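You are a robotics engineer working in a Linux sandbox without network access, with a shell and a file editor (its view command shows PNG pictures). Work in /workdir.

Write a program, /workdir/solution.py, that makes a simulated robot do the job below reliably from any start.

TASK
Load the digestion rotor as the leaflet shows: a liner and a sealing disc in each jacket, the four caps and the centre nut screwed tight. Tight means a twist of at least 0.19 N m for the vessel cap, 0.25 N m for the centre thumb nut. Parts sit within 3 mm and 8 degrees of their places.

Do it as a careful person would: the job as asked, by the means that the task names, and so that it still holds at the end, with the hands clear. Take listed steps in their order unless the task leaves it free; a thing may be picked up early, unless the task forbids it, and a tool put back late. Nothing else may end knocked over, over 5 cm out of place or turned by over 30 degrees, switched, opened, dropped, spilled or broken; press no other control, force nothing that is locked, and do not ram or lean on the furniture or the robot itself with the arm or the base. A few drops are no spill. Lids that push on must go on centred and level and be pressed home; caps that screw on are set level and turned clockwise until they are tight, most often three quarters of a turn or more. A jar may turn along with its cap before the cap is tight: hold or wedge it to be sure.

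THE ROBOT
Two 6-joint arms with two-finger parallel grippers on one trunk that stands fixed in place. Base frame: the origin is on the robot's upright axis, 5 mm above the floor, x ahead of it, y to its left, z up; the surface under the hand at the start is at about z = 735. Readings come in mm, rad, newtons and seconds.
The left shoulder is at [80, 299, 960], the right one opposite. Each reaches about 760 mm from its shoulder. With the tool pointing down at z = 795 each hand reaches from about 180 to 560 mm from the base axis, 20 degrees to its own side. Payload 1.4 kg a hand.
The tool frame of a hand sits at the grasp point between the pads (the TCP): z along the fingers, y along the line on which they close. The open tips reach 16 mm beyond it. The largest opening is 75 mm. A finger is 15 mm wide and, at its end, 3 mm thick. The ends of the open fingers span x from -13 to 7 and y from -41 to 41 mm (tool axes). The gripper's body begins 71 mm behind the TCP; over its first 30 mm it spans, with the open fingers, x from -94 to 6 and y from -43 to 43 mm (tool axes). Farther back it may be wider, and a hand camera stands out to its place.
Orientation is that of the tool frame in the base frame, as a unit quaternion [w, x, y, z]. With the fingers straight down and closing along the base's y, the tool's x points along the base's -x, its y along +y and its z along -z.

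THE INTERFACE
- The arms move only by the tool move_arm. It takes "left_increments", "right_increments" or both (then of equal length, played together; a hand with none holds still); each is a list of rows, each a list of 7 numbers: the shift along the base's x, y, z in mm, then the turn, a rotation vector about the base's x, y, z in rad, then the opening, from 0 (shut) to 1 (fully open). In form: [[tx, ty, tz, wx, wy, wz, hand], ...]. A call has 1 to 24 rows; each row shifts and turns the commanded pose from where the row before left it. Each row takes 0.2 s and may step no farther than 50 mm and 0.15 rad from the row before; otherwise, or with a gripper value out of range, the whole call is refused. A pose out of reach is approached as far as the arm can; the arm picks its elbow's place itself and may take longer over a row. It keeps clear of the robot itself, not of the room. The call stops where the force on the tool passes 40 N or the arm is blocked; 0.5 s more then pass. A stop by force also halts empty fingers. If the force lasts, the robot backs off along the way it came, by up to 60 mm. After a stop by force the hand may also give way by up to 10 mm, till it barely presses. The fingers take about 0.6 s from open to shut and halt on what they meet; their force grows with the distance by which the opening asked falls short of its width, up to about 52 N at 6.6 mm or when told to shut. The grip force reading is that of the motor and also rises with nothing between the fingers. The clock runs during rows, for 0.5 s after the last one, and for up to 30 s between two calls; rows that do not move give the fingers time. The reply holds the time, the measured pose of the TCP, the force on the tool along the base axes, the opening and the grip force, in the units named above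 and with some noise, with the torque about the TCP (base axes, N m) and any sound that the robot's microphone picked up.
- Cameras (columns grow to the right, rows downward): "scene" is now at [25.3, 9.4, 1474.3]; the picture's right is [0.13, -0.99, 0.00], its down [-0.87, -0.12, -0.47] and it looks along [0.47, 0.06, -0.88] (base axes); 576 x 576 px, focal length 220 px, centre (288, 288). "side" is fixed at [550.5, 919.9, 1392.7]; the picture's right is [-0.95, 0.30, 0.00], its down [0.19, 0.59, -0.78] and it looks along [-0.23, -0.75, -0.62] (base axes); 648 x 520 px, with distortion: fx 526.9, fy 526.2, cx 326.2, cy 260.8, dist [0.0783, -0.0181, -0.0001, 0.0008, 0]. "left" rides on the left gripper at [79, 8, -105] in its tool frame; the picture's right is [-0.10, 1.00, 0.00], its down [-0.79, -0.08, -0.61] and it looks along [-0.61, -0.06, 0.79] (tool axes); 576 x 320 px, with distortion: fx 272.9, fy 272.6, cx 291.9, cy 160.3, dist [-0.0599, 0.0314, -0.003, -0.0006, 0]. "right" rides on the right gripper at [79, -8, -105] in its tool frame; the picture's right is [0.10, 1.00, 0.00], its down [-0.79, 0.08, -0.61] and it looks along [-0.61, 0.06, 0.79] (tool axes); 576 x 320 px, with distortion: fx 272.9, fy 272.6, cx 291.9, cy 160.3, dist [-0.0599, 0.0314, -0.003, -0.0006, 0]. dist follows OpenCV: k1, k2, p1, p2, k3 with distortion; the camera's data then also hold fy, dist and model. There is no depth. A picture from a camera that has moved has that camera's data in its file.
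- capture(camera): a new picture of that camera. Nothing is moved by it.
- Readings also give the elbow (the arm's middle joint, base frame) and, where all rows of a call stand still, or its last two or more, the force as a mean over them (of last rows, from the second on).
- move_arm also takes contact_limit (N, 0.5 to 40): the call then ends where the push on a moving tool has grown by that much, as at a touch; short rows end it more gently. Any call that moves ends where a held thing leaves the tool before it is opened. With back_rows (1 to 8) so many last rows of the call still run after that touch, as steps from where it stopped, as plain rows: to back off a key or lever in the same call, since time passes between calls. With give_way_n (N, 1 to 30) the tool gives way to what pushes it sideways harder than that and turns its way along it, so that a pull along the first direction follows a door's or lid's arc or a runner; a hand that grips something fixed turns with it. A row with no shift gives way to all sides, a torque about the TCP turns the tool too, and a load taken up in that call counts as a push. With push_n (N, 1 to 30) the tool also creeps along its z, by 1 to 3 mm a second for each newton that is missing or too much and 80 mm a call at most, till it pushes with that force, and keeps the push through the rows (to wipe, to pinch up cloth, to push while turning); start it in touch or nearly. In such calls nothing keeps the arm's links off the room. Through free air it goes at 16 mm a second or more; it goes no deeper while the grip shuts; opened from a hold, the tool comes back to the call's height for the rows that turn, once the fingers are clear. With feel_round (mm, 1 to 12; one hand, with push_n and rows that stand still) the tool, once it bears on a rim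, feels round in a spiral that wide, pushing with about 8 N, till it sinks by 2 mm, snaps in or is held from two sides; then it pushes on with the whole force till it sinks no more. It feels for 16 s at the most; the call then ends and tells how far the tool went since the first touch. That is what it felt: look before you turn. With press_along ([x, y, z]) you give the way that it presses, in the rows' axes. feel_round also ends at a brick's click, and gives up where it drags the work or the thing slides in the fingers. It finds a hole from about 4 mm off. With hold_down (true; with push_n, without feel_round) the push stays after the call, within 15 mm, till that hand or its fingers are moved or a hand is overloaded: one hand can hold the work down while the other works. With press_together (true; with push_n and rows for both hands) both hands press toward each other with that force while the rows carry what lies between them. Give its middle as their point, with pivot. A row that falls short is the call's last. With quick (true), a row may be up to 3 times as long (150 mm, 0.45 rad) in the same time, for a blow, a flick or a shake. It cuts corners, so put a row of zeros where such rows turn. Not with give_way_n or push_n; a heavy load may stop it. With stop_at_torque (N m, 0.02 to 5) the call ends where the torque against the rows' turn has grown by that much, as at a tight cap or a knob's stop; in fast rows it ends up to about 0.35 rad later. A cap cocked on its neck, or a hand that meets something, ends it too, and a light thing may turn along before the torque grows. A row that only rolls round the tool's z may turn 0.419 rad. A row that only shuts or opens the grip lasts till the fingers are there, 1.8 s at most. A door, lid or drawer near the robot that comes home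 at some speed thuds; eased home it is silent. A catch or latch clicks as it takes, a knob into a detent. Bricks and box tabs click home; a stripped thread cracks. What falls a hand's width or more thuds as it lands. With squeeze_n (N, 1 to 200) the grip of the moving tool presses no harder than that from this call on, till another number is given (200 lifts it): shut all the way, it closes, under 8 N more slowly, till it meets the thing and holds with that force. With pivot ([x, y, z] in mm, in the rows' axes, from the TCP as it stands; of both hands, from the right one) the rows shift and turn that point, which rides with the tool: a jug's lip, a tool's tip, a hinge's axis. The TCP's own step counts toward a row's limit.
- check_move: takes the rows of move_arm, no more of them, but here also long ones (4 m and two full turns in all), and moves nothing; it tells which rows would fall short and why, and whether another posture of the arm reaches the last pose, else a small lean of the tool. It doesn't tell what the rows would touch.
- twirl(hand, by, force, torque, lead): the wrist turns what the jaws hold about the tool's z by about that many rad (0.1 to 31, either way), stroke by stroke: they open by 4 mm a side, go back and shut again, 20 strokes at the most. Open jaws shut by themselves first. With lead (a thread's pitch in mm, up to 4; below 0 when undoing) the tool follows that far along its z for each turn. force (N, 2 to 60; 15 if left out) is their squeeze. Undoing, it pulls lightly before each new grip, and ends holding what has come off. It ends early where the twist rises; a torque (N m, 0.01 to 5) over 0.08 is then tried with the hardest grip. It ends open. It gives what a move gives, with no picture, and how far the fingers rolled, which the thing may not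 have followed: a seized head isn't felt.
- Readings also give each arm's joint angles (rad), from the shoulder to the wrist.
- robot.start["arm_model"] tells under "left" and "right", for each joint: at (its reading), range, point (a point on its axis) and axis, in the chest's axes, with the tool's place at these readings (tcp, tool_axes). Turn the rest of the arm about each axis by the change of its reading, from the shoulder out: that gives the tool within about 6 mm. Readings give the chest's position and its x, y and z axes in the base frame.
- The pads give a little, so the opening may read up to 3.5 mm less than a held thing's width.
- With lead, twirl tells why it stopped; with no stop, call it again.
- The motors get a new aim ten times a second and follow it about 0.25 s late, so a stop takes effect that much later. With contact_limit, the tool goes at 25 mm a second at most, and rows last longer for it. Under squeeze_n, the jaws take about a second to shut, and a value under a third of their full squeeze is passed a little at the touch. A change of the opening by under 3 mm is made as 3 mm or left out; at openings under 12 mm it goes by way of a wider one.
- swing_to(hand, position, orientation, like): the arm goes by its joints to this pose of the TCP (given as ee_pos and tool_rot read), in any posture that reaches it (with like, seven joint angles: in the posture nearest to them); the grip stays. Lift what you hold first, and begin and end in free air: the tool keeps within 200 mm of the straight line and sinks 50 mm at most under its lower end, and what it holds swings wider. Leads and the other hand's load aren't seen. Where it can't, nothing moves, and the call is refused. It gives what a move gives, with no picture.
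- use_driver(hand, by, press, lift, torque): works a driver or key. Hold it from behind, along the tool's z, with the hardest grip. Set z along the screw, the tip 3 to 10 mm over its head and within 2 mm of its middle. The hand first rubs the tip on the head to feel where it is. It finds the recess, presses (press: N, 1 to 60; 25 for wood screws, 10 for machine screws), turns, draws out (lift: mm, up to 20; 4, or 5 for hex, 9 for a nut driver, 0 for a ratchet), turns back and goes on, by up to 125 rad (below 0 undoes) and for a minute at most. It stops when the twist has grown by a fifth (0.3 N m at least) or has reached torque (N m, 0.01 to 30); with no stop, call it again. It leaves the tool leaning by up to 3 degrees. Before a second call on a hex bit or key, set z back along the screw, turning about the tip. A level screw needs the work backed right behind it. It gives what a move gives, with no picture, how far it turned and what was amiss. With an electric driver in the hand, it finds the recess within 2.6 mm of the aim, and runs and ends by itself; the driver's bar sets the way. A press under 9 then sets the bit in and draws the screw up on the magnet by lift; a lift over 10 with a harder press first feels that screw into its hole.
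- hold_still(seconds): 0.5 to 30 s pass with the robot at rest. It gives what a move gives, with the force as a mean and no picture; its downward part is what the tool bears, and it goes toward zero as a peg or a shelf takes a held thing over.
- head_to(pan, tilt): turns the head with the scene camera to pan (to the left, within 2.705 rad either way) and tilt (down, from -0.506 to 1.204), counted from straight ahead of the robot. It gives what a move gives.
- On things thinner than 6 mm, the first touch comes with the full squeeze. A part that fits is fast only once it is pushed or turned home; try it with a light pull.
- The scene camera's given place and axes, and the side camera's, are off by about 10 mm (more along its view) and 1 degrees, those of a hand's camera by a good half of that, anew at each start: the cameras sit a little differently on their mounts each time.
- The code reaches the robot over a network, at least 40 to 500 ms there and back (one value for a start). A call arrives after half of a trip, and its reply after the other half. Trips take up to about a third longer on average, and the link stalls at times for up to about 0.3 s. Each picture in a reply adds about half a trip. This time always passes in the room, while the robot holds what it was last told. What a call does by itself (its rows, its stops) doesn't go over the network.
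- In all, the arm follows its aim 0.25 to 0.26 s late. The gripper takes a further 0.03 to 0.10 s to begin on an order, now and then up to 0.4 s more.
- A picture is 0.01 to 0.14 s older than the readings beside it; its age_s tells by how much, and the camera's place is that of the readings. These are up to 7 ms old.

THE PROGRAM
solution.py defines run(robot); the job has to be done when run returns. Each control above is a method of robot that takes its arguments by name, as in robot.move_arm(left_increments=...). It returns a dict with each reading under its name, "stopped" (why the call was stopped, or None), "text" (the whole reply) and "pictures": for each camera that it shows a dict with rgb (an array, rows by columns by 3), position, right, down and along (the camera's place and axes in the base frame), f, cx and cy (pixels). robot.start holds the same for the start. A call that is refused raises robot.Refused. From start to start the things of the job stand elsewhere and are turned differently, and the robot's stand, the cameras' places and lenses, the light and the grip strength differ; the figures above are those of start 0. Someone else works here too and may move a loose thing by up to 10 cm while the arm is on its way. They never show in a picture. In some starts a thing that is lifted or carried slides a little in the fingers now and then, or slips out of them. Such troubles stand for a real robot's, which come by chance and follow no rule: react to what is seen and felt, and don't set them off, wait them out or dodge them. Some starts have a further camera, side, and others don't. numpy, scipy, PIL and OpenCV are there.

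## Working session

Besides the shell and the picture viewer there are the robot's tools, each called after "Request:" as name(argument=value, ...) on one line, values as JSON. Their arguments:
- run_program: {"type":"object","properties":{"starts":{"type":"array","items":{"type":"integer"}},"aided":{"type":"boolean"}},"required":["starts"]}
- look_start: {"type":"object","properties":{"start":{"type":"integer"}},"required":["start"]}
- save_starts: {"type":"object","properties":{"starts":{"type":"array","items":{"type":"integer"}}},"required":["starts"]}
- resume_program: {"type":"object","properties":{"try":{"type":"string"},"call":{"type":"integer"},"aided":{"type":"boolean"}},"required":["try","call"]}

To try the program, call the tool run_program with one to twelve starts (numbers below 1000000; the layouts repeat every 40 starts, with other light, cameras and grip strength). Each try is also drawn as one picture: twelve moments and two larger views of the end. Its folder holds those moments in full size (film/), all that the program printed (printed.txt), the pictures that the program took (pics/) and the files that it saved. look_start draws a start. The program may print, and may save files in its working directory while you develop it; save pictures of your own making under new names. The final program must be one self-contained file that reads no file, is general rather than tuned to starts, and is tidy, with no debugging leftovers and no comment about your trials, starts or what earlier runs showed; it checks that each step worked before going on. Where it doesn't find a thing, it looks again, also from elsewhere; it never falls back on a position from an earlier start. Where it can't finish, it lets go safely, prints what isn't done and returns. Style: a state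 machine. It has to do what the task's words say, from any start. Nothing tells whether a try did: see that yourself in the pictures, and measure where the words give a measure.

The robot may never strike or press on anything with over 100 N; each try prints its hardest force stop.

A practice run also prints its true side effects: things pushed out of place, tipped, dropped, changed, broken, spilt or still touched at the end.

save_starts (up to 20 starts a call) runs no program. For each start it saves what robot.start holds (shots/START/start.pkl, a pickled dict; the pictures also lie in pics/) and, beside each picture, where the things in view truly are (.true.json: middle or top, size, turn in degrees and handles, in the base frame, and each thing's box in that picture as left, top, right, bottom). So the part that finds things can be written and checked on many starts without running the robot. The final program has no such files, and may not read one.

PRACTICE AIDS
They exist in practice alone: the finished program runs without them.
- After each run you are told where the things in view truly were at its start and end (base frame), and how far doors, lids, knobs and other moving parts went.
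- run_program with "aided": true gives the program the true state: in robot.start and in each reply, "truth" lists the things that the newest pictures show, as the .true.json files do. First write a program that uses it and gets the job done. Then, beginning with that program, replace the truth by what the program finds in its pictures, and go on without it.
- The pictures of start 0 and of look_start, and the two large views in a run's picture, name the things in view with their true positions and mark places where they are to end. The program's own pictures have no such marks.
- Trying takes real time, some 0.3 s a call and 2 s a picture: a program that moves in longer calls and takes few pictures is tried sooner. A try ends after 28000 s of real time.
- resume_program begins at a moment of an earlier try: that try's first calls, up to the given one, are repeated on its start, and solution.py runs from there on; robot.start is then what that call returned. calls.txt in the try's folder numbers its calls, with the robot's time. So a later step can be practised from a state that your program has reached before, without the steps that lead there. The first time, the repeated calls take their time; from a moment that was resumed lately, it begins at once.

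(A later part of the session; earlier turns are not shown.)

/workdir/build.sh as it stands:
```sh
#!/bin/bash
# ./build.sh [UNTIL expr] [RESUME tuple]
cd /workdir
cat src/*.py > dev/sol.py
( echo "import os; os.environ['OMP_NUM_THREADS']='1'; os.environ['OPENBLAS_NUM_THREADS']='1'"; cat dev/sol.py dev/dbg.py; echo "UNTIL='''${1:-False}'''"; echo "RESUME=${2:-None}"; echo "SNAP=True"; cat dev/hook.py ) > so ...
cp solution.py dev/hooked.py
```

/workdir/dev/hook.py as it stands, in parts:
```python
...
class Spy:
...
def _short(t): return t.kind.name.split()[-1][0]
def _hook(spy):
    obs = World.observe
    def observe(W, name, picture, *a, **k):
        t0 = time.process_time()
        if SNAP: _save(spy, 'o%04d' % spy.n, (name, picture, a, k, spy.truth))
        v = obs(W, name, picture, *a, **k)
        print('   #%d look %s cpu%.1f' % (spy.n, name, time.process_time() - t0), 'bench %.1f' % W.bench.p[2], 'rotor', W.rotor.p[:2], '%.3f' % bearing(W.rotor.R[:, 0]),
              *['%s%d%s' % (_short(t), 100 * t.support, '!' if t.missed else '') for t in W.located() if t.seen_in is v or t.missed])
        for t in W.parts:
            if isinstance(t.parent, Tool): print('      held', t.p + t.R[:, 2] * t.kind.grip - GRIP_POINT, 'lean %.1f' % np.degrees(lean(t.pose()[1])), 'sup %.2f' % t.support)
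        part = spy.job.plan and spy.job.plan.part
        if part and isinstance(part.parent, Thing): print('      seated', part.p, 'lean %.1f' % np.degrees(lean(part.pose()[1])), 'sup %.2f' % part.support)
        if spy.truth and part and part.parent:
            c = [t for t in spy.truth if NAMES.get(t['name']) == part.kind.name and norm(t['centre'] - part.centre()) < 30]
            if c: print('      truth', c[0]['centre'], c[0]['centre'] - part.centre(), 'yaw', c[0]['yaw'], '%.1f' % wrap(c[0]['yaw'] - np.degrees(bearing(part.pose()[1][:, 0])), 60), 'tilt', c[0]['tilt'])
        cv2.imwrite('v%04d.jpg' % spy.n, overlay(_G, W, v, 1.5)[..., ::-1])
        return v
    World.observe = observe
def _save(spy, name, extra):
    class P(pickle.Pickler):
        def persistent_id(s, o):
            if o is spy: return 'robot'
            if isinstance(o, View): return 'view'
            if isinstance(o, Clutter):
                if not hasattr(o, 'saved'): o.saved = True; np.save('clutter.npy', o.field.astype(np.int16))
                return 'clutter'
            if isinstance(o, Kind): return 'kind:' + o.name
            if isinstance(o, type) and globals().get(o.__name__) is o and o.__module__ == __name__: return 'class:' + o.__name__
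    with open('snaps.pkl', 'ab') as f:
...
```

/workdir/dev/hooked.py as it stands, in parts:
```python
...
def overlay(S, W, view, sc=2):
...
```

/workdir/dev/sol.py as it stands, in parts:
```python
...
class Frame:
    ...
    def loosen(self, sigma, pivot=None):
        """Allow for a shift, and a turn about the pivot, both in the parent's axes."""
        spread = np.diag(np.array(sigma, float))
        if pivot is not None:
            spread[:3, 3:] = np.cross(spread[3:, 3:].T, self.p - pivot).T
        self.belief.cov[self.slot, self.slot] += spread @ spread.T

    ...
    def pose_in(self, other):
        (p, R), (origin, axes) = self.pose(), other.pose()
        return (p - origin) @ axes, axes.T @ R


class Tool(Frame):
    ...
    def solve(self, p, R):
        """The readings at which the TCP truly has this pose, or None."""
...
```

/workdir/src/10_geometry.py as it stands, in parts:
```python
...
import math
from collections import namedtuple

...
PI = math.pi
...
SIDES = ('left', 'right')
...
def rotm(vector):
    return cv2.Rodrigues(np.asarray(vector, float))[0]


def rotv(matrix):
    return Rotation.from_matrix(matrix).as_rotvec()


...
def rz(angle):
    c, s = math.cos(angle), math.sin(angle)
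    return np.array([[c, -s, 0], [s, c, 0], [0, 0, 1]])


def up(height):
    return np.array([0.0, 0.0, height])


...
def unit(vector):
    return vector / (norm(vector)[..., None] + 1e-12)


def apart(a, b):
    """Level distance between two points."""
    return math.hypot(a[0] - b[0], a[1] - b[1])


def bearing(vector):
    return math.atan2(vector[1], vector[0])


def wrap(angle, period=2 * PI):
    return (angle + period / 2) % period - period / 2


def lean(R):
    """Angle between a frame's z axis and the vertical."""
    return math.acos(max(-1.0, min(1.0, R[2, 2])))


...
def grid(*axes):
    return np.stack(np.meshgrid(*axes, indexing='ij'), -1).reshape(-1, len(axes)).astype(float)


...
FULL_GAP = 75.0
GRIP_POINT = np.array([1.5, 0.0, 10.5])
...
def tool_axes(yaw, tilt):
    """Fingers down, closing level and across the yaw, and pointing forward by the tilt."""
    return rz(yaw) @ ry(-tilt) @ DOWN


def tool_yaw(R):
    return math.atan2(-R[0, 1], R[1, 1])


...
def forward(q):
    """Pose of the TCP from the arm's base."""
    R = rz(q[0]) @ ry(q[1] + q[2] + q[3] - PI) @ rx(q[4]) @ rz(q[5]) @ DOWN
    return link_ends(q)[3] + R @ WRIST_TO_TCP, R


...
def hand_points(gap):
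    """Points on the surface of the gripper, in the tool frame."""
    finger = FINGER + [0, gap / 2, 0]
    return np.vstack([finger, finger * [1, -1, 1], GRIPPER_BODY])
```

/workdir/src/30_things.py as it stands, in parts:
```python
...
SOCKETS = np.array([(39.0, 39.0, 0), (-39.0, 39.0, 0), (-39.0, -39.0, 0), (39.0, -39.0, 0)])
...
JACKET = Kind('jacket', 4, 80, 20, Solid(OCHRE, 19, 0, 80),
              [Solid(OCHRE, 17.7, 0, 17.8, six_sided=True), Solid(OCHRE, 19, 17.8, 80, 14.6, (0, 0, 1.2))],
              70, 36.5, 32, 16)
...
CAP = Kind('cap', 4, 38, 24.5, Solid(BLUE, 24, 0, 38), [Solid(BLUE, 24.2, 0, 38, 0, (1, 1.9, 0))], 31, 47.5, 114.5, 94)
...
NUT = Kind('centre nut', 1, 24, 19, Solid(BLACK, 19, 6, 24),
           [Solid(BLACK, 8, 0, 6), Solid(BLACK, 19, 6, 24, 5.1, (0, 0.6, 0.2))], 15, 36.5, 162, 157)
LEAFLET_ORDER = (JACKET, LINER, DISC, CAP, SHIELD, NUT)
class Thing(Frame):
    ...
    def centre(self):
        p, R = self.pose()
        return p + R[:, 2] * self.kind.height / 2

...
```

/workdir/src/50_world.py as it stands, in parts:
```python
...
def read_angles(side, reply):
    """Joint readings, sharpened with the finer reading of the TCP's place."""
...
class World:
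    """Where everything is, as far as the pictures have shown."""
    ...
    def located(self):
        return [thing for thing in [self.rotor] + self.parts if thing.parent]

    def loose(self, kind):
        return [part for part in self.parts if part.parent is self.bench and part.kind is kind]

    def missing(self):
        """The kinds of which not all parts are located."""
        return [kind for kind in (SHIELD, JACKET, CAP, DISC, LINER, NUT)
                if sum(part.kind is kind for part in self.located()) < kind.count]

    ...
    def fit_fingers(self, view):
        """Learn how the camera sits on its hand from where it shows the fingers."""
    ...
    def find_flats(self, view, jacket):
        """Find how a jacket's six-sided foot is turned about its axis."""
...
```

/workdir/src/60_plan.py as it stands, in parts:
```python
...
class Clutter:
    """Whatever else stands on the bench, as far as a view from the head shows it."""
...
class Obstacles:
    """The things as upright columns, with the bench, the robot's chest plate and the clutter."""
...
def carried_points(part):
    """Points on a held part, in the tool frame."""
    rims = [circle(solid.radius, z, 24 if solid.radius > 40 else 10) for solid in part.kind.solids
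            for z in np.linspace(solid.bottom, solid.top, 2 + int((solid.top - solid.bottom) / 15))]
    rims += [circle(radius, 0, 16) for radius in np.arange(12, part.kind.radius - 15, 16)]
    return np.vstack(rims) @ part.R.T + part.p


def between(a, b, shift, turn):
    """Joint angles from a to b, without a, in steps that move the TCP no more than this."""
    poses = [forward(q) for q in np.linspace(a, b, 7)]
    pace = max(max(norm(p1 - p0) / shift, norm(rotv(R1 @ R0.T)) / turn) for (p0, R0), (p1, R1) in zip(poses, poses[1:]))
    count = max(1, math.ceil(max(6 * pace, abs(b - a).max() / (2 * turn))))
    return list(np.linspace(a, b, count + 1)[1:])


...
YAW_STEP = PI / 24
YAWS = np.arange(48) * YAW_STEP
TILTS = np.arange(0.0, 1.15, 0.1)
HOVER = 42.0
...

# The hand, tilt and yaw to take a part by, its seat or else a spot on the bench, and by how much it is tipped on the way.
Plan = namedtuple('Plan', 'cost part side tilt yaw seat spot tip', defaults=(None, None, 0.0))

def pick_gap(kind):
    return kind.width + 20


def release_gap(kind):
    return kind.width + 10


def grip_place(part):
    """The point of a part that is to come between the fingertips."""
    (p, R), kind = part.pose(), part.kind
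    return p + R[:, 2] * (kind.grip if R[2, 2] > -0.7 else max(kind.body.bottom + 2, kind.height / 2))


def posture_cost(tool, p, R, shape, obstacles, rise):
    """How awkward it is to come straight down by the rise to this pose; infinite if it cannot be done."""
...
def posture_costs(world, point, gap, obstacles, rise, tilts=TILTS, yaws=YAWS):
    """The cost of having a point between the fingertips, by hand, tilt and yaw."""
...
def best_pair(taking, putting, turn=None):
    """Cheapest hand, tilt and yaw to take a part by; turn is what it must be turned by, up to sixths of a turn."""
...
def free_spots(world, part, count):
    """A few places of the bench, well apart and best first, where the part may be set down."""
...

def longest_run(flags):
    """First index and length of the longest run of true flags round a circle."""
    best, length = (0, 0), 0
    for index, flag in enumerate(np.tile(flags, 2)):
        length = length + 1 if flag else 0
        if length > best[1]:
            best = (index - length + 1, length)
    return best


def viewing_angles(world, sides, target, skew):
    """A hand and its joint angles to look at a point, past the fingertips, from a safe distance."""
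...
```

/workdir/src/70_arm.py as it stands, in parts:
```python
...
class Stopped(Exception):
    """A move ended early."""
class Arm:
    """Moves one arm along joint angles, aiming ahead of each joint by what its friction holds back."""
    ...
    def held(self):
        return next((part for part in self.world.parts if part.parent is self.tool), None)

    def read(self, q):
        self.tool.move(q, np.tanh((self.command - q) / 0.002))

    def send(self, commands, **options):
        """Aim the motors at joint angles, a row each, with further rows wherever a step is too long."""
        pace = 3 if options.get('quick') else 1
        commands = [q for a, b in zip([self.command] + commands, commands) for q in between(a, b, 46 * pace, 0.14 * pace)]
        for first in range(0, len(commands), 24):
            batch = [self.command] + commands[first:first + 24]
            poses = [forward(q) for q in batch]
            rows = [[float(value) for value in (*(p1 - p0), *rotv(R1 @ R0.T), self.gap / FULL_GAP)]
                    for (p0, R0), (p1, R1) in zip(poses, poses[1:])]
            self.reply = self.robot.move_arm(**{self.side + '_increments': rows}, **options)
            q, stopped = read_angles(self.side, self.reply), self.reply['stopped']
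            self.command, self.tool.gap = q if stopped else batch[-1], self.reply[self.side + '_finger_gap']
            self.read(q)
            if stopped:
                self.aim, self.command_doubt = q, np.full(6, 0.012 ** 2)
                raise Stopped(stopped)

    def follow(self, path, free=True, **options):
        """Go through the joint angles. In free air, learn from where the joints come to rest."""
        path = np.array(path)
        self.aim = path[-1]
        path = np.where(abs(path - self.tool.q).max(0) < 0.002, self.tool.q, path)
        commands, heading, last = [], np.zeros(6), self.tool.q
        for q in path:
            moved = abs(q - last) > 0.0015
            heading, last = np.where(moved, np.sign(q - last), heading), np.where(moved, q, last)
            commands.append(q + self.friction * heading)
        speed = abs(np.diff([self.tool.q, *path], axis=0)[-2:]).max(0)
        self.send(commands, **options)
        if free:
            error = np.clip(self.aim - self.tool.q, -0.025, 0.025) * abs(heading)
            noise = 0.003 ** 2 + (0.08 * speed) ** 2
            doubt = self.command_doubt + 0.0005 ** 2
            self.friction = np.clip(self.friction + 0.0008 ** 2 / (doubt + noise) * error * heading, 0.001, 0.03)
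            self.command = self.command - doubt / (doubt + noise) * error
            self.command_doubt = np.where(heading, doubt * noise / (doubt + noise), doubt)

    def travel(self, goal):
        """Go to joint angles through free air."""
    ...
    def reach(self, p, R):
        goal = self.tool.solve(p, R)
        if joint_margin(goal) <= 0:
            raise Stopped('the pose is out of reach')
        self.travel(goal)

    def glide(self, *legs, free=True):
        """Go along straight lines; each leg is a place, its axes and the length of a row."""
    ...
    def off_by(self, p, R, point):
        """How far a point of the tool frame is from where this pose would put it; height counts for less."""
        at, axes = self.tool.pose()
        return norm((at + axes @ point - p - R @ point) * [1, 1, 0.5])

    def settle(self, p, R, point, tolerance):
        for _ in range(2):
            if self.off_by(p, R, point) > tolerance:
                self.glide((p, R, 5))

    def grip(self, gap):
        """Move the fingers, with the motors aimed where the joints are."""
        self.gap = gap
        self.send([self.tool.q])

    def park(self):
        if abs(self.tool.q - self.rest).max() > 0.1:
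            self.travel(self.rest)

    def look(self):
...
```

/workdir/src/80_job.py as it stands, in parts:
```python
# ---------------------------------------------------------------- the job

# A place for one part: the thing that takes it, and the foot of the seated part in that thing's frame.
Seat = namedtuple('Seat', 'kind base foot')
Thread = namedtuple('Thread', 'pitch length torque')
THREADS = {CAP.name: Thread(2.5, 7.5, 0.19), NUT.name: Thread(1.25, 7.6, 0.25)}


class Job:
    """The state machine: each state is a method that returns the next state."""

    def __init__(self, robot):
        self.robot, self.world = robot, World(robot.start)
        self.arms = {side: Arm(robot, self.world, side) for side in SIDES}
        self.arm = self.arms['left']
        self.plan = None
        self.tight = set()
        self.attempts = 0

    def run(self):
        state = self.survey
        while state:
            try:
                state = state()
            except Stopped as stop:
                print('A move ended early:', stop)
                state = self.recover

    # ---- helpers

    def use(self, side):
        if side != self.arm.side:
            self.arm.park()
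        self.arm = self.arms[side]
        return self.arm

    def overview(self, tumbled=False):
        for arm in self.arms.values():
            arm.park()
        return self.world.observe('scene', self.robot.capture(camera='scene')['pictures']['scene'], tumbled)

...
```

```bash
cd /workdir; python3 - <<'E'
s=open('src/70_arm.py').read()
a=s.index("    def send("); b=s.index("    def follow(")
s=s[:a]+'''    def send(self, commands, gap=None, **options):
        """Aim the motors at joint angles, a row each or more where a step is long; then move the fingers."""
        pace = 3 if options.get('quick') else 1
        steps = [(q, self.gap) for a, b in zip([self.command] + commands, commands)
                 for q in between(a, b, 46 * pace, 0.14 * pace)]
        steps += [] if gap is None else [(commands[-1], gap)]
        for first in range(0, len(steps), 24):
            rows, (p0, R0) = [], forward(self.command)
            for command, self.gap in steps[first:first + 24]:
                p, R = forward(command)
                rows.append([round(float(value), 6) for value in (*(p - p0), *rotv(R @ R0.T), self.gap / FULL_GAP)])
                p0, R0 = p, R
            self.reply = self.robot.move_arm(**{self.side + '_increments': rows}, **options)
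            q, stopped = read_angles(self.side, self.reply), self.reply['stopped']
            self.command, self.tool.gap = q if stopped else command, self.reply[self.side + '_finger_gap']
            self.read(q)
            if stopped:
                self.aim, self.command_doubt = q, np.full(6, 0.012 ** 2)
                raise Stopped(stopped)

'''+s[b:]
s=s.replace('''        self.gap = gap
        self.send([self.tool.q])
''','''        self.send([self.tool.q], gap)
''')
open('src/70_arm.py','w').write(s)

s=open('src/60_plan.py').read()
s=s.replace('''# The hand, tilt and yaw to take a part by, its seat or else a spot on the bench, and by how much it is tipped on the way.
Plan = namedtuple('Plan', 'cost part side tilt yaw seat spot tip', defaults=(None, None, 0.0))''','''# The hand, tilt and yaw to take a part by, and its seat or else a spot on the bench.
# laying: the tool's axes at that spot, if the part cannot be stood upright there.
Plan = namedtuple('Plan', 'cost part side tilt yaw seat spot laying', defaults=(None, None, None))''')
s=s.replace('''def longest_run(''','''def bench_costs(world, part, point, tilts=TILTS, yaws=YAWS):
    return posture_costs(world, point, pick_gap(part.kind), Obstacles(world, [part]), HOVER, tilts, yaws)


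def plan_righting(world, part):
    """How to set a fallen part down a quarter turn nearer to upright, or else so that this can be done next."""
    kind, axis, quarter = part.kind, part.pose()[1][:, 2], 16
    tilts, yaws, lying = np.arange(-11, 14) * PI / 2 / quarter, YAWS[::2], axis[2] > -0.7
    first_yaws = bearing(axis) + np.array([0, PI]) if lying else yaws
    taking = bench_costs(world, part, grip_place(part), tilts, first_yaws)
    plans = [Plan(math.inf, part, None, 0, 0)]
    for spot in free_spots(world, part, 5):
        flat = bench_costs(world, part, spot + up(kind.radius), tilts, yaws)
        standing = bench_costs(world, part, spot + up(kind.grip), tilts, yaws).min(2)
        standing = np.pad(standing, ((0, 0), (quarter, quarter)), constant_values=math.inf)
        raised = standing[:, 2 * quarter:], standing[:, :-2 * quarter]
        onward = [(flat + costs[..., None]).min((0, 1)) for costs in raised]
        onward = [np.minimum(onward[way], np.roll(onward[1 - way], len(yaws) // 2)) for way in (0, 1)]
        for s, t, y in np.argwhere(taking < math.inf):
            plan = Plan(taking[s, t, y], part, SIDES[s], tilts[t], first_yaws[y], None, spot)
            if lying:
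                plans.append(plan._replace(cost=plan.cost + raised[y][s, t]))
            for end, way in [(t, y)] if lying else [(t + quarter, 0), (t - quarter, 1)]:
                if 0 <= end < len(tilts):
                    costs = flat[s, end] + onward[way]
                    plans.append(plan._replace(cost=plan.cost + costs.min() + 4, laying=tool_axes(yaws[costs.argmin()], tilts[end])))
    return min(plans, key=lambda plan: plan.cost)


def longest_run(''')
open('src/60_plan.py','w').write(s)

open('src/80_job.py','w').write('''# ---------------------------------------------------------------- the job

# A place for one part: the thing that takes it, and the foot of the seated part in that thing's frame.
Seat = namedtuple('Seat', 'kind base foot')
Thread = namedtuple('Thread', 'pitch length torque')
THREADS = {CAP.name: Thread(2.5, 7.5, 0.19), NUT.name: Thread(1.25, 7.6, 0.25)}


class Job:
    """The state machine: each state is a method that returns the next state."""

    def __init__(self, robot):
        self.robot, self.world = robot, World(robot.start)
        self.arms = {side: Arm(robot, self.world, side) for side in SIDES}
        self.arm = self.arms['left']
        self.plan = None
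        self.tight = set()
        self.found = 0              # how many things the last search left located
        self.setbacks = Counter()   # by part and state

    def run(self):
        state = self.survey
        while state:
            try:
                state = state()
            except (Stopped, self.robot.Refused) as trouble:
                print('A move did not go through:', trouble)
                state = self.recover if self.may_retry(None, 'move', 40) else self.report

    # ---- looking

    def use(self, side):
        if side != self.arm.side:
            self.arm.park()
        self.arm = self.arms[side]
        return self.arm

    def glance(self):
        return self.world.observe('scene', self.robot.capture(camera='scene')['pictures']['scene'])

    def overview(self):
        for arm in self.arms.values():
            arm.park()
        return self.glance()

    def look_at(self, target, skew=0.0, sides=None):
        sides = sides or sorted(SIDES, key=lambda side: side != self.arm.side)
        side, q = viewing_angles(self.world, sides, target, skew)
        if side is None:
            return None
        arm = self.use(side)
        arm.gap = FULL_GAP
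        arm.travel(q)
        return arm.look()

    def dismiss(self, part):
        self.world.dismissed += [] if part.certain else [(part.kind, part.centre())]
        part.parent = None

    def find_in(self, view):
        """Find missing parts in a view, and look more closely at those that may be something else."""
        if view is None:
            return
        self.world.find_missing(view)
        for part in self.world.parts:
            for skew in (0, 0.8):
                if part.parent is self.world.bench and not part.certain:
                    self.look_at(part.centre(), skew)
            if part.parent is self.world.bench and not part.certain:
                self.dismiss(part)

    # ---- planning

    def may_retry(self, part, step, limit):
        self.setbacks[part, step] += 1
        return self.setbacks[part, step] <= limit

    def seated(self, kind, base=None):
        return [part for part in self.world.parts
                if part.kind is kind and isinstance(part.parent, Thing) and base in (None, part.parent)]

    def open_seats(self, kind):
        rotor = self.world.rotor
        if kind is JACKET:
            return [Seat(kind, rotor, socket + up(kind.seat)) for socket in SOCKETS
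                    if all(apart(socket, jacket.p) > 20 for jacket in self.seated(JACKET))]
        bases, floor = ([rotor], 0) if kind.count == 1 else (self.seated(JACKET), JACKET.seat)
        return [Seat(kind, base, up(kind.seat - floor)) for base in bases if not self.seated(kind, base)]

    def around(self, kind, base):
        """The obstacles for a hand that works on a part of this kind: all but the stack that the part is on."""
        if base is self.world.rotor:
            return Obstacles(self.world, [] if kind is JACKET else [base] + self.seated(kind))
        return Obstacles(self.world, [base] + [part for part in self.world.parts if part.parent is base])

    @staticmethod
    def place_of(seat):
        p, R = seat.base.pose()
        mouth = p + R @ (seat.foot + up(seat.kind.entry - seat.kind.seat))
        return mouth - up(seat.kind.entry - seat.kind.seat)

    def make_plan(self, parts, seats):
        """The cheapest way to bring one of the upright parts to one of the seats, if need be by way of the bench."""
        world, kind = self.world, parts[0].kind
        taking = [bench_costs(world, part, grip_place(part)) + self.setbacks[part, 'grasp'] for part in parts]
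        putting = [posture_costs(world, self.place_of(seat) + up(kind.grip), release_gap(kind),
                                 self.around(kind, seat.base), kind.entry - kind.seat + 22) for seat in seats]
        plans = []
        for part, take in zip(parts, taking):
            turn = bearing(world.rotor.R[:, 0]) - bearing(part.R[:, 0]) if part.flats_known else None
            for seat, put in zip(seats, putting):
                cost, side, tilt, yaw = best_pair(take, put, turn)
                plans.append(Plan(cost + (side != self.arm.side), part, side, tilt, yaw, seat))
        if min(plan.cost for plan in plans) > 8:
            part, take = min(zip(parts, taking), key=lambda pair: pair[1].min())
            for spot in free_spots(world, part, 5):
                relay = bench_costs(world, part, spot + up(kind.grip))
                cost, side, tilt, yaw = best_pair(take, relay)
                onward = min(best_pair(relay, put)[0] for put in putting)
                plans.append(Plan(cost + onward + 4, part, side, tilt, yaw, None, spot))
        return min(plans, key=lambda plan: plan.cost)

    def holding_pose(self, foot, yaw):
        """The pose of the tool, at this yaw, that holds its part upright with the foot there."""
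        part = self.arm.held()
        R = tool_axes(0, math.atan2(-part.R[0, 2], -part.R[2, 2]))
        swing = np.cross(R @ part.R[:, 2], up(1))
        R = rz(yaw) @ rotm(unit(swing) * lean(R @ part.R)) @ R
        return foot - R @ part.p, R

    def matching_yaw(self, yaw):
        """The nearest yaw of the tool at which a held jacket's flats match the sockets'."""
        part = self.arm.held()
        if part.kind is not JACKET or not self.plan.seat:
            return yaw
        flats = self.holding_pose(np.zeros(3), yaw)[1] @ part.R[:, 0]
        return yaw + wrap(bearing(self.world.rotor.R[:, 0]) - bearing(flats), PI / 3)

    def best_holding_yaw(self, foot, obstacles, rise):
        shape = hand_points(release_gap(self.arm.held().kind))
        yaws = {round(wrap(self.matching_yaw(yaw)), 4) for yaw in YAWS}
        cost, yaw = min((posture_cost(self.arm.tool, *self.holding_pose(foot, yaw), shape, obstacles, rise), yaw)
                        for yaw in yaws)
        return yaw if cost < math.inf else None

    def over_seat(self, height):
        return self.holding_pose(self.place_of(self.plan.seat) + up(height), self.matching_yaw(self.plan.yaw))

    def height_over_seat(self):
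        return self.plan.part.pose()[0][2] - self.place_of(self.plan.seat)[2]

    def touched(self, base, hard=1.0):
        self.world.rotor.loosen(hard * np.array([.5, .5, 0, 0, 0, .01]))
        if base is not self.world.rotor:
            base.loosen([.2, .2, 0, .012, .012, .02])

    # ---- states

    def survey(self):
        """Find everything from above, then learn each arm's errors by looking at the rotor."""
        world = self.world
        for side in SIDES:
            world.fit_fingers(world.view(side, self.robot.start['pictures'][side]))
        view = self.overview()
        world.find_missing(view)
        world.clutter = Clutter(world, view)
        if world.rotor.parent is None:
            return self.finish
        for side in ('right', 'left'):
            for skew in (0.8, -0.8):
                self.look_at(world.rotor.pose()[0] + up(30), skew, [side])
        return self.search

    def search(self):
        """Look for what is missing: from the head, then from the hands, beginning where it was last known."""
        world = self.world
        if world.missing() or not all(part.certain for part in world.located()):
            for _ in range(3):
                dismissed = len(world.dismissed)
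                self.find_in(self.overview())
                if len(world.dismissed) == dismissed:
                    break
        spots = list(grid((200, 340, 480, 620), np.arange(-630, 631, 180), [world.bench.p[2] + 15]))
        spot = self.plan.part.centre() if self.plan else np.array([200.0, 450.0, 0.0])
        while spots and world.missing():
            spot = spots.pop(int(np.argmin([apart(other, spot) + 2 * other[0] * (not self.plan) for other in spots])))
            self.find_in(self.look_at(spot))
        self.found = len(world.located())
        return self.choose

    def choose(self):
        """Take the leaflet's next step."""
        world = self.world
        self.glance()
        if len(world.located()) < self.found:
            return self.search
        for kind in LEAFLET_ORDER:
            slack = [part for part in self.seated(kind) if kind.name in THREADS and part not in self.tight]
            if slack:
                self.plan = self.plan._replace(part=slack[0])
                return self.screw
            seats = self.open_seats(kind)
            if not seats:
                continue
            parts = [part for part in world.loose(kind) if self.setbacks[part, 'grasp'] < 10]
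            upright = [part for part in parts if part.upright()]
            plans = [self.make_plan(upright, seats)] if upright else []
            if not plans or plans[0].cost == math.inf:
                plans = [plan_righting(world, part) for part in parts if part not in upright]
            plans = [plan for plan in plans if plan.cost < math.inf]
            if not plans:
                break
            self.plan = min(plans, key=lambda plan: plan.cost)
            return self.approach
        return self.finish

    def approach(self):
        """Bring the open hand over the part and look at it closely."""
        plan, part = self.plan, self.plan.part
        arm = self.use(plan.side)
        expected, R = grip_place(part), tool_axes(plan.yaw, plan.tilt)
        arm.gap = pick_gap(part.kind)
        arm.reach(expected + up(HOVER) - R @ GRIP_POINT, R)
        part.loosen([2, 2, 0, 0, 0, 0])
        view = arm.look()
        if part.seen_in is not view:
            self.dismiss(part)
            self.world.find_missing(view)
        if part.seen_in is not view or apart(grip_place(part), expected) > 12:
            self.setbacks[part, 'grasp'] += 1
            return self.choose
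        if part.kind is JACKET and plan.seat and not part.flats_known:
            self.world.find_flats(view, part)
            self.plan = self.make_plan([part], self.open_seats(JACKET))
            if self.plan[2:5] != plan[2:5]:
                return self.approach if self.plan.cost < math.inf else self.choose
        return self.grasp

    def grasp(self):
        """Lower the fingers round the part, check that it is between them, shut them and lift."""
        arm, part, kind = self.arm, self.plan.part, self.plan.part.kind
        self.setbacks[part, 'grasp'] += 1
        expected, R = grip_place(part), tool_axes(self.plan.yaw, self.plan.tilt)
        arm.glide((expected + up(24) - R @ GRIP_POINT, R, 10), (expected - R @ GRIP_POINT, R, 6))
        view = arm.look()
        if part.seen_in is not view or apart(grip_place(part), expected) > 8:
            arm.rise(HOVER)
            return self.choose
        if kind is JACKET and part.parent is self.world.bench:
            self.world.find_flats(view, part)
        arm.settle(grip_place(part) - R @ GRIP_POINT, R, GRIP_POINT, 1.8)
        p, axes = part.pose_in(arm.tool)
        arm.grip(0)
        if abs(arm.tool.gap - kind.width) > 4:
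            arm.grip(pick_gap(kind))
            arm.rise(HOVER)
            return self.choose
        p[1] -= (p + axes[:, 2] * kind.grip)[1]
        part.put(arm.tool, p, axes, [1.2, .4, 1.2, .015, .03, .03], GRIP_POINT)
        arm.rise(40)
        return self.carry if self.plan.seat else self.set_down

    def set_down(self):
        """Put the held part on a free spot, to take it again in a better way."""
        world, arm, part, laying = self.world, self.arm, self.arm.held(), self.plan.laying
        spots = ([] if self.plan.spot is None else [self.plan.spot]) + free_spots(world, part, 12)
        self.plan = self.plan._replace(seat=None)
        for spot in spots:
            yaw = self.best_holding_yaw(spot, Obstacles(world), HOVER)
            if yaw is not None or laying is not None:
                break
        else:
            spot, laying = part.centre(), arm.tool.pose()[1]

        def pose(height):
            place = np.r_[spot[:2], world.bench.p[2] + height]
            if laying is None:
                return self.holding_pose(place, yaw)
            points = carried_points(part) @ laying.T
            return place - np.r_[points[:, :2].mean(0), points[:, 2].min()], laying

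        arm.reach(*pose(30))
        arm.look()
        arm.glide((*pose(8), 10), (*pose(-2), 3), free=False)
        p, R = part.pose_in(world.bench)
        arm.grip(pick_gap(part.kind))
        if laying is None:
            p, R = p * [1, 1, 0], rz(bearing(R[:, 0]))
        part.put(world.bench, p, R, [3, 3, .2, .003, .003, .1])
        arm.rise(HOVER)
        arm.look()
        return self.choose

    def carry(self):
        arm, seat, kind = self.arm, self.plan.seat, self.plan.part.kind
        rise = kind.entry - kind.seat + 22
        yaw = self.best_holding_yaw(self.place_of(seat), self.around(kind, seat.base), rise)
        if yaw is None:
            return self.set_down
        self.plan = self.plan._replace(yaw=yaw)
        arm.reach(*self.over_seat(rise))
        return self.align

    def align(self):
        """Look at the held part and its seat together, and bring the one just over the other."""
        arm, part = self.arm, self.plan.part
        height = part.kind.entry - part.kind.seat + 5
        for count in range(4):
            arm.look()
            if count and arm.off_by(*self.over_seat(height), part.p) < 1.3:
                break
            arm.settle(*self.over_seat(height), part.p, 1.3)
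        return self.insert

    def insert(self):
        """Lower the part into its seat; if it does not go in, lift it and aim again."""
        arm, part, seat = self.arm, self.plan.part, self.plan.seat
        entry = part.kind.entry - part.kind.seat
        arm.glide((*self.over_seat(max(-4, entry - 11)), 2.5), free=False)
        if entry > 8 and self.height_over_seat() < entry - 4.5:
            arm.glide((*self.over_seat(-3), 6), free=False)
        self.touched(seat.base)
        if self.height_over_seat() < min(0.6 * entry, 7):
            return self.release
        arm.rise(entry + 9 - self.height_over_seat(), 6)
        return self.align if self.may_retry(part, 'insert', 6) else self.finish

    def release(self):
        """Let go, and check that the part sits in its seat."""
        arm, part, seat = self.arm, self.plan.part, self.plan.seat
        R = part.pose_in(seat.base)[1]
        arm.grip(release_gap(part.kind))
        part.put(seat.base, seat.foot, rz(bearing(R[:, 0])), [.4, .4, 1.5, .012, .012, .04])
        arm.rise(30)
        arm.look()
        return self.choose

    def screw(self):
        """Turn a cap or the nut clockwise, stroke by stroke, until it is tight."""
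        world, part, kind = self.world, self.plan.part, self.plan.part.kind
        thread = THREADS[kind.name]
        lowest = np.r_[part.pose()[0][:2], world.bench.p[2] + kind.seat - thread.length + kind.grip]
        costs = posture_costs(world, lowest, release_gap(kind), self.around(kind, part.parent), 35)
        choices = []
        for s, t in np.ndindex(costs.shape[:2]):
            first, count = longest_run(costs[s, t] < 7)
            if count > 2:
                mean = np.roll(costs[s, t], -first)[:count].mean()
                choices.append((60 / (count - 1) + 0.4 * mean + 0.5 * (SIDES[s] != self.arm.side), s, t, first, count))
        _, s, t, first, count = min(choices)
        arm, tilt, low, high = self.use(SIDES[s]), TILTS[t], first * YAW_STEP, (first + count - 1) * YAW_STEP
        full, turned = 2 * PI * thread.length / thread.pitch, 0.0
        print('stroke', arm.side, tilt, low, high)

        def pose(yaw, rise=0.0):
            R = tool_axes(yaw, tilt)
            return grip_place(part) + up(rise - 1) - R @ GRIP_POINT, R

        def arc(start, end, step, rise=0.0):
            yaws = np.linspace(start, end, math.ceil(abs(end - start) / step) + 1)[1:]
            return [arm.tool.solve(*pose(yaw, rise)) for yaw in yaws]

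        arm.gap = release_gap(kind)
        arm.reach(*pose((low + high) / 2, 28))
        arm.look()
        yaw = (low + high) / 2
        arm.glide((*pose(yaw), 6))
        while turned < full + 8:
            arm.follow(arc(yaw, high, 0.3), quick=True)
            self.touched(part.parent)
            arm.look()
            arm.settle(*pose(high), GRIP_POINT, 2.5)
            arm.grip(0)
            late = turned + high - low > full - 1.5
            try:
                arm.follow(arc(high, low, 0.07 if late else 0.22, -1.5), free=False, quick=not late, stop_at_torque=0.3)
            except Stopped:
                print('stop', turned + wrap(high - tool_yaw(arm.tool.pose()[1]) - 2) + 2, full)
                self.tight.add(part)
            yaw = high - (wrap(high - tool_yaw(arm.tool.pose()[1]) - 2) + 2)
            part.p = part.p - up((min(full, turned + high - yaw) - min(full, turned)) * thread.pitch / (2 * PI))
            turned += high - yaw
            arm.grip(release_gap(kind))
            if part in self.tight:
                break
        arm.rise(30)
        self.touched(part.parent, 5)
        part.loosen([0, 0, 1.5, 0, 0, 0])
        arm.look()
        return self.choose if part in self.tight else self.finish

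    def recover(self):
        """After a move has ended early, back away and find out how things stand."""
        arm, part = self.arm, self.arm.held()
        if part and arm.tool.gap > part.kind.width - 6:
            arm.rise(40)
            return self.carry if self.plan.seat else self.set_down
        if part:
            part.put(None, *part.pose(), np.zeros(6))
        arm.grip(FULL_GAP - 15)
        arm.rise(40)
        return self.choose

    def finish(self):
        """Put down what is held and take the hands away."""
        if self.arm.held():
            self.set_down()
        for arm in self.arms.values():
            arm.park()
        return self.report

    def report(self):
        undone = ['%d x %s not in place' % (kind.count - len(self.seated(kind)), kind.name)
                  for kind in LEAFLET_ORDER if len(self.seated(kind)) < kind.count]
        undone += ['a %s not tight' % part.kind.name for part in self.seated(CAP) + self.seated(NUT) if part not in self.tight]
        print('Not done: ' + ', '.join(undone) if undone else 'The rotor is loaded; the caps and the nut are tight.')


def run(robot):
    Job(robot).run()
''')
s=open('src/10_geometry.py').read()
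s=s.replace("from collections import namedtuple","from collections import Counter, namedtuple")
open('src/10_geometry.py','w').write(s)
s=open('dev/hook.py').read()
s=s.replace("""*['%s%d%s' % (_short(t), 100 * t.support, '!' if t.missed else '') for t in W.located() if t.seen_in is v or t.missed])""","""*['%s%d' % (_short(t), 100 * t.support) for t in W.located() if t.seen_in is v], *['!%s%s' % (_short(t), t.p[:2].round()) for t in _fails], *['GONE %s' % _short(t) for t in before if not t.parent])""")
s=s.replace("        v = obs(W, name, picture, *a, **k)\n","        before = W.located(); _fails.clear(); v = obs(W, name, picture, *a, **k)\n")
s=s.replace("def _hook(spy):\n","""_fails = []
def _hook(spy):
    conf, fm = World.confirm, World.find_missing
    def confirm(W, v, t):
        r = conf(W, v, t)
        if r is False: _fails.append(t)
        return r
    def find_missing(W, v):
        before = W.located(); t0 = time.process_time(); fm(W, v)
        print('      found', *['%s%s s%.2f lean%.0f' % (t.kind.name, t.p.round(), t.support, np.degrees(lean(t.R))) for t in W.located() if t not in before], 'missing', [k.name for k in W.missing()], 'cpu%.1f' % (time.process_time() - t0))
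        cv2.imwrite('v%04d.jpg' % spy.n, overlay(_G, W, v, 1.5)[..., ::-1])
    World.confirm, World.find_missing = confirm, find_missing
""")
s=s.replace("""return 'class:' + o.__name__""","""return 'class:' + o.__name__""")
open('dev/hook.py','w').write(s)
E
./build.sh; python3 -c "import solution"
```

```text
(no output)
```

Request:
run_program(starts=[0,11,7,22], aided=true)

```text
start 0: the program ran to its end; ended at 521 s after 313 calls; force stops 0; side effects: none; picture: runs/019_start0/film.png
truly, at the start (base frame, mm): pressure jacket middle [410.0, 337.0, 775.0], turned -40.0 degrees; sample liner middle [451.0, 263.0, 771.0], turned -116.0 degrees; sealing disc middle [207.0, -15.0, 744.0], turned 150.0 degrees; pressure jacket middle [598.0, 395.0, 775.0], turned 15.0 degrees; sample liner middle [316.0, 394.0, 771.0], turned -119.0 degrees; sealing disc middle [370.0, 199.0, 744.0], turned 57.0 degrees; pressure jacket middle [445.0, 482.0, 775.0], turned 100.0 degrees; sample liner middle [371.0, 492.0, 771.0], turned -125.0 degrees; sealing disc middle [605.0, 32.0, 744.0], turned 71.0 degrees; pressure jacket middle [678.0, 99.0, 775.0], turned -111.0 degrees; sample liner middle [255.0, 209.0, 771.0], turned 98.0 degrees; sealing disc middle [298.0, 8.0, 744.0], turned -138.0 degrees; rotor shield middle [426.0, -161.0, 747.0], turned -88.0 degrees; vessel cap middle [255.0, -85.0, 754.0], turned -103.0 degrees; vessel cap middle [465.0, -337.0, 754.0], turned 78.0 degrees; vessel cap middle [584.0, -360.0, 754.0], turned -101.0 degrees
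truly, at the end (base frame, mm): pressure jacket middle [477.0, 104.0, 791.0], turned -35.0 degrees; sample liner middle [470.0, 26.0, 805.0], turned -148.0 degrees; sealing disc middle [207.0, -15.0, 744.0], turned 150.0 degrees; pressure jacket middle [400.0, 110.0, 791.0], turned -36.0 degrees; sample liner middle [477.0, 104.0, 805.0], turned -142.0 degrees; sealing disc middle [477.0, 104.0, 841.0], turned 70.0 degrees; pressure jacket middle [471.0, 25.0, 791.0], turned 25.0 degrees; sample liner middle [400.0, 110.0, 805.0], turned 158.0 degrees; sealing disc middle [258.0, 75.0, 744.0], turned 153.0 degrees; pressure jacket middle [393.0, 32.0, 791.0], turned -154.0 degrees; sample liner middle [392.0, 32.0, 805.0], turned 66.0 degrees; sealing disc middle [392.0, 32.0, 841.0], turned -169.0 degrees; rotor shield middle [426.0, -161.0, 747.0], turned -88.0 degrees; vessel cap middle [255.0, -85.0, 754.0], turned -103.0 degrees; vessel cap middle [465.0, -337.0, 754.0], turned 78.0 degrees; vessel cap middle [584.0, -360.0, 754.0], turned -101.0 degrees
t520 w585 n313 [4, 4, 2, 0, 0, 0] 0 survey1 search1 choose11 approa19 grasp11 carry11 align17 insert17 releas10 finish1 set_do1 report1

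start 11: the program ran to its end; ended at 618 s after 417 calls; force stops 0; side effects: none; picture: runs/019_start11/film.png
truly, at the start (base frame, mm): pressure jacket middle [365.0, 91.0, 790.0], turned -17.0 degrees; sample liner middle [470.0, 210.0, 786.0], turned -67.0 degrees; sealing disc middle [468.0, 146.0, 759.0], turned 36.0 degrees; pressure jacket middle [568.0, 305.0, 790.0], turned 162.0 degrees; sample liner middle [730.0, 55.0, 786.0], turned -112.0 degrees; sealing disc middle [753.0, 197.0, 759.0], turned -103.0 degrees; pressure jacket middle [544.0, 118.0, 790.0], turned 151.0 degrees; sample liner middle [577.0, 403.0, 786.0], turned 6.0 degrees; sealing disc middle [336.0, -169.0, 759.0], turned -173.0 degrees; pressure jacket middle [473.0, 366.0, 790.0], turned 96.0 degrees; sample liner middle [541.0, 235.0, 786.0], turned -9.0 degrees; sealing disc middle [478.0, 280.0, 759.0], turned 24.0 degrees; rotor shield middle [497.0, -235.0, 762.0], turned -111.0 degrees; vessel cap middle [655.0, -285.0, 769.0], turned 48.0 degrees; vessel cap middle [541.0, -523.0, 769.0], turned -177.0 degrees; vessel cap middle [740.0, -210.0, 769.0], turned -18.0 degrees
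truly, at the end (base frame, mm): pressure jacket middle [605.0, -68.0, 806.0], turned -40.0 degrees; sample liner middle [620.0, 9.0, 820.0], turned -120.0 degrees; sealing disc middle [605.0, -68.0, 856.0], turned 27.0 degrees; pressure jacket middle [543.0, 23.0, 806.0], turned 80.0 degrees; sample liner middle [605.0, -68.0, 820.0], turned -127.0 degrees; sealing disc middle [753.0, 197.0, 759.0], turned -103.0 degrees; pressure jacket middle [529.0, -55.0, 806.0], turned 140.0 degrees; sample liner middle [530.0, -55.0, 820.0], turned -17.0 degrees; sealing disc middle [530.0, -55.0, 856.0], turned -173.0 degrees; pressure jacket middle [620.0, 9.0, 806.0], turned 21.0 degrees; sample liner middle [543.0, 22.0, 820.0], turned -40.0 degrees; sealing disc middle [543.0, 22.0, 856.0], turned -15.0 degrees; rotor shield middle [497.0, -235.0, 762.0], turned -111.0 degrees; vessel cap middle [655.0, -285.0, 769.0], turned 48.0 degrees; vessel cap middle [541.0, -523.0, 769.0], turned -177.0 degrees; vessel cap middle [740.0, -210.0, 769.0], turned -18.0 degrees
t618 w678 n417 [4, 4, 3, 0, 0, 0] 0 survey1 search13 choose36 approa23 grasp23 carry11 align14 insert14 releas11 set_do1 finish1 report1

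start 7: the program ran to its end; ended at 565 s after 372 calls; force stops 0; side effects: none; picture: runs/019_start7/film.png
truly, at the start (base frame, mm): pressure jacket middle [576.0, 156.0, 781.0], turned 18.0 degrees; sample liner middle [318.0, 425.0, 777.0], turned -161.0 degrees; sealing disc middle [243.0, 116.0, 750.0], turned -165.0 degrees; pressure jacket middle [272.0, -12.0, 781.0], turned 31.0 degrees; sample liner middle [555.0, 356.0, 777.0], turned -145.0 degrees; sealing disc middle [293.0, 338.0, 750.0], turned 131.0 degrees; pressure jacket middle [408.0, 449.0, 781.0], turned 116.0 degrees; sample liner middle [553.0, 12.0, 777.0], turned -41.0 degrees; sealing disc middle [230.0, -174.0, 750.0], turned 5.0 degrees; pressure jacket middle [227.0, 255.0, 781.0], turned -122.0 degrees; sample liner middle [408.0, 149.0, 777.0], turned -108.0 degrees; sealing disc middle [312.0, 119.0, 750.0], turned -145.0 degrees; rotor shield middle [359.0, -287.0, 753.0], turned 105.0 degrees; vessel cap middle [451.0, -459.0, 760.0], turned -66.0 degrees; vessel cap middle [351.0, -509.0, 760.0], turned 14.0 degrees; vessel cap middle [616.0, -76.0, 760.0], turned 117.0 degrees
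truly, at the end (base frame, mm): pressure jacket middle [384.0, -42.0, 797.0], turned 93.0 degrees; sample liner middle [384.0, -41.0, 811.0], turned -173.0 degrees; sealing disc middle [385.0, -41.0, 847.0], turned 115.0 degrees; pressure jacket middle [462.0, -38.0, 797.0], turned 33.0 degrees; sample liner middle [462.0, -38.0, 811.0], turned -174.0 degrees; sealing disc middle [380.0, 36.0, 847.0], turned 41.0 degrees; pressure jacket middle [380.0, 36.0, 797.0], turned 33.0 degrees; sample liner middle [457.0, 40.0, 811.0], turned 11.0 degrees; sealing disc middle [462.0, -37.0, 847.0], turned -72.0 degrees; pressure jacket middle [457.0, 40.0, 797.0], turned -146.0 degrees; sample liner middle [380.0, 36.0, 811.0], turned -122.0 degrees; sealing disc middle [457.0, 40.0, 847.0], turned -167.0 degrees; rotor shield middle [359.0, -287.0, 753.0], turned 105.0 degrees; vessel cap middle [253.0, 78.0, 760.0], turned 31.0 degrees; vessel cap middle [351.0, -509.0, 760.0], turned 14.0 degrees; vessel cap middle [616.0, -76.0, 760.0], turned 117.0 degrees
t564 w689 n372 [4, 4, 4, 0, 0, 0] 0 survey1 search2 choose16 approa16 grasp15 carry13 align19 insert19 releas12 recove1 set_do2 finish1 report1

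start 22: the program ran to its end; ended at 202 s after 143 calls; force stops 0; side effects: none; picture: runs/019_start22/film.png
truly, at the start (base frame, mm): pressure jacket middle [335.0, 69.0, 782.0], turned 105.0 degrees; sample liner middle [387.0, 225.0, 778.0], turned 132.0 degrees; sealing disc middle [447.0, 101.0, 751.0], turned -37.0 degrees; pressure jacket middle [450.0, 199.0, 782.0], turned -43.0 degrees; sample liner middle [631.0, -54.0, 778.0], turned -97.0 degrees; sealing disc middle [367.0, 125.0, 751.0], turned 1.0 degrees; pressure jacket middle [637.0, 135.0, 782.0], turned 139.0 degrees; sample liner middle [468.0, 291.0, 778.0], turned -46.0 degrees; sealing disc middle [313.0, -20.0, 751.0], turned -39.0 degrees; pressure jacket middle [482.0, 429.0, 782.0], turned 79.0 degrees; sample liner middle [306.0, 193.0, 778.0], turned 80.0 degrees; sealing disc middle [217.0, -294.0, 751.0], turned 43.0 degrees; rotor shield middle [476.0, -286.0, 754.0], turned 74.0 degrees; vessel cap middle [244.0, -472.0, 761.0], turned -112.0 degrees; vessel cap middle [275.0, -239.0, 761.0], turned -3.0 degrees; vessel cap middle [582.0, -112.0, 761.0], turned 56.0 degrees
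truly, at the end (base frame, mm): pressure jacket middle [418.0, 2.0, 798.0], turned 75.0 degrees; sample liner middle [387.0, 225.0, 778.0], turned 132.0 degrees; sealing disc middle [447.0, 101.0, 751.0], turned -37.0 degrees; pressure jacket middle [450.0, 199.0, 782.0], turned -43.0 degrees; sample liner middle [631.0, -54.0, 778.0], turned -97.0 degrees; sealing disc middle [367.0, 125.0, 751.0], turned 1.0 degrees; pressure jacket middle [270.0, 76.0, 782.0], turned 84.0 degrees; sample liner middle [468.0, 291.0, 778.0], turned -46.0 degrees; sealing disc middle [313.0, -20.0, 751.0], turned -39.0 degrees; pressure jacket middle [399.0, -74.0, 798.0], turned 74.0 degrees; sample liner middle [306.0, 193.0, 778.0], turned 80.0 degrees; sealing disc middle [217.0, -294.0, 751.0], turned 43.0 degrees; rotor shield middle [476.0, -286.0, 754.0], turned 74.0 degrees; vessel cap middle [244.0, -472.0, 761.0], turned -112.0 degrees; vessel cap middle [275.0, -239.0, 761.0], turned -3.0 degrees; vessel cap middle [582.0, -112.0, 761.0], turned 56.0 degrees
t202 w237 n143 [2, 0, 0, 0, 0, 0] 0 survey1 search1 choose3 approa3 grasp3 carry3 align9 insert9 releas2 finish1 set_do1 report1
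```

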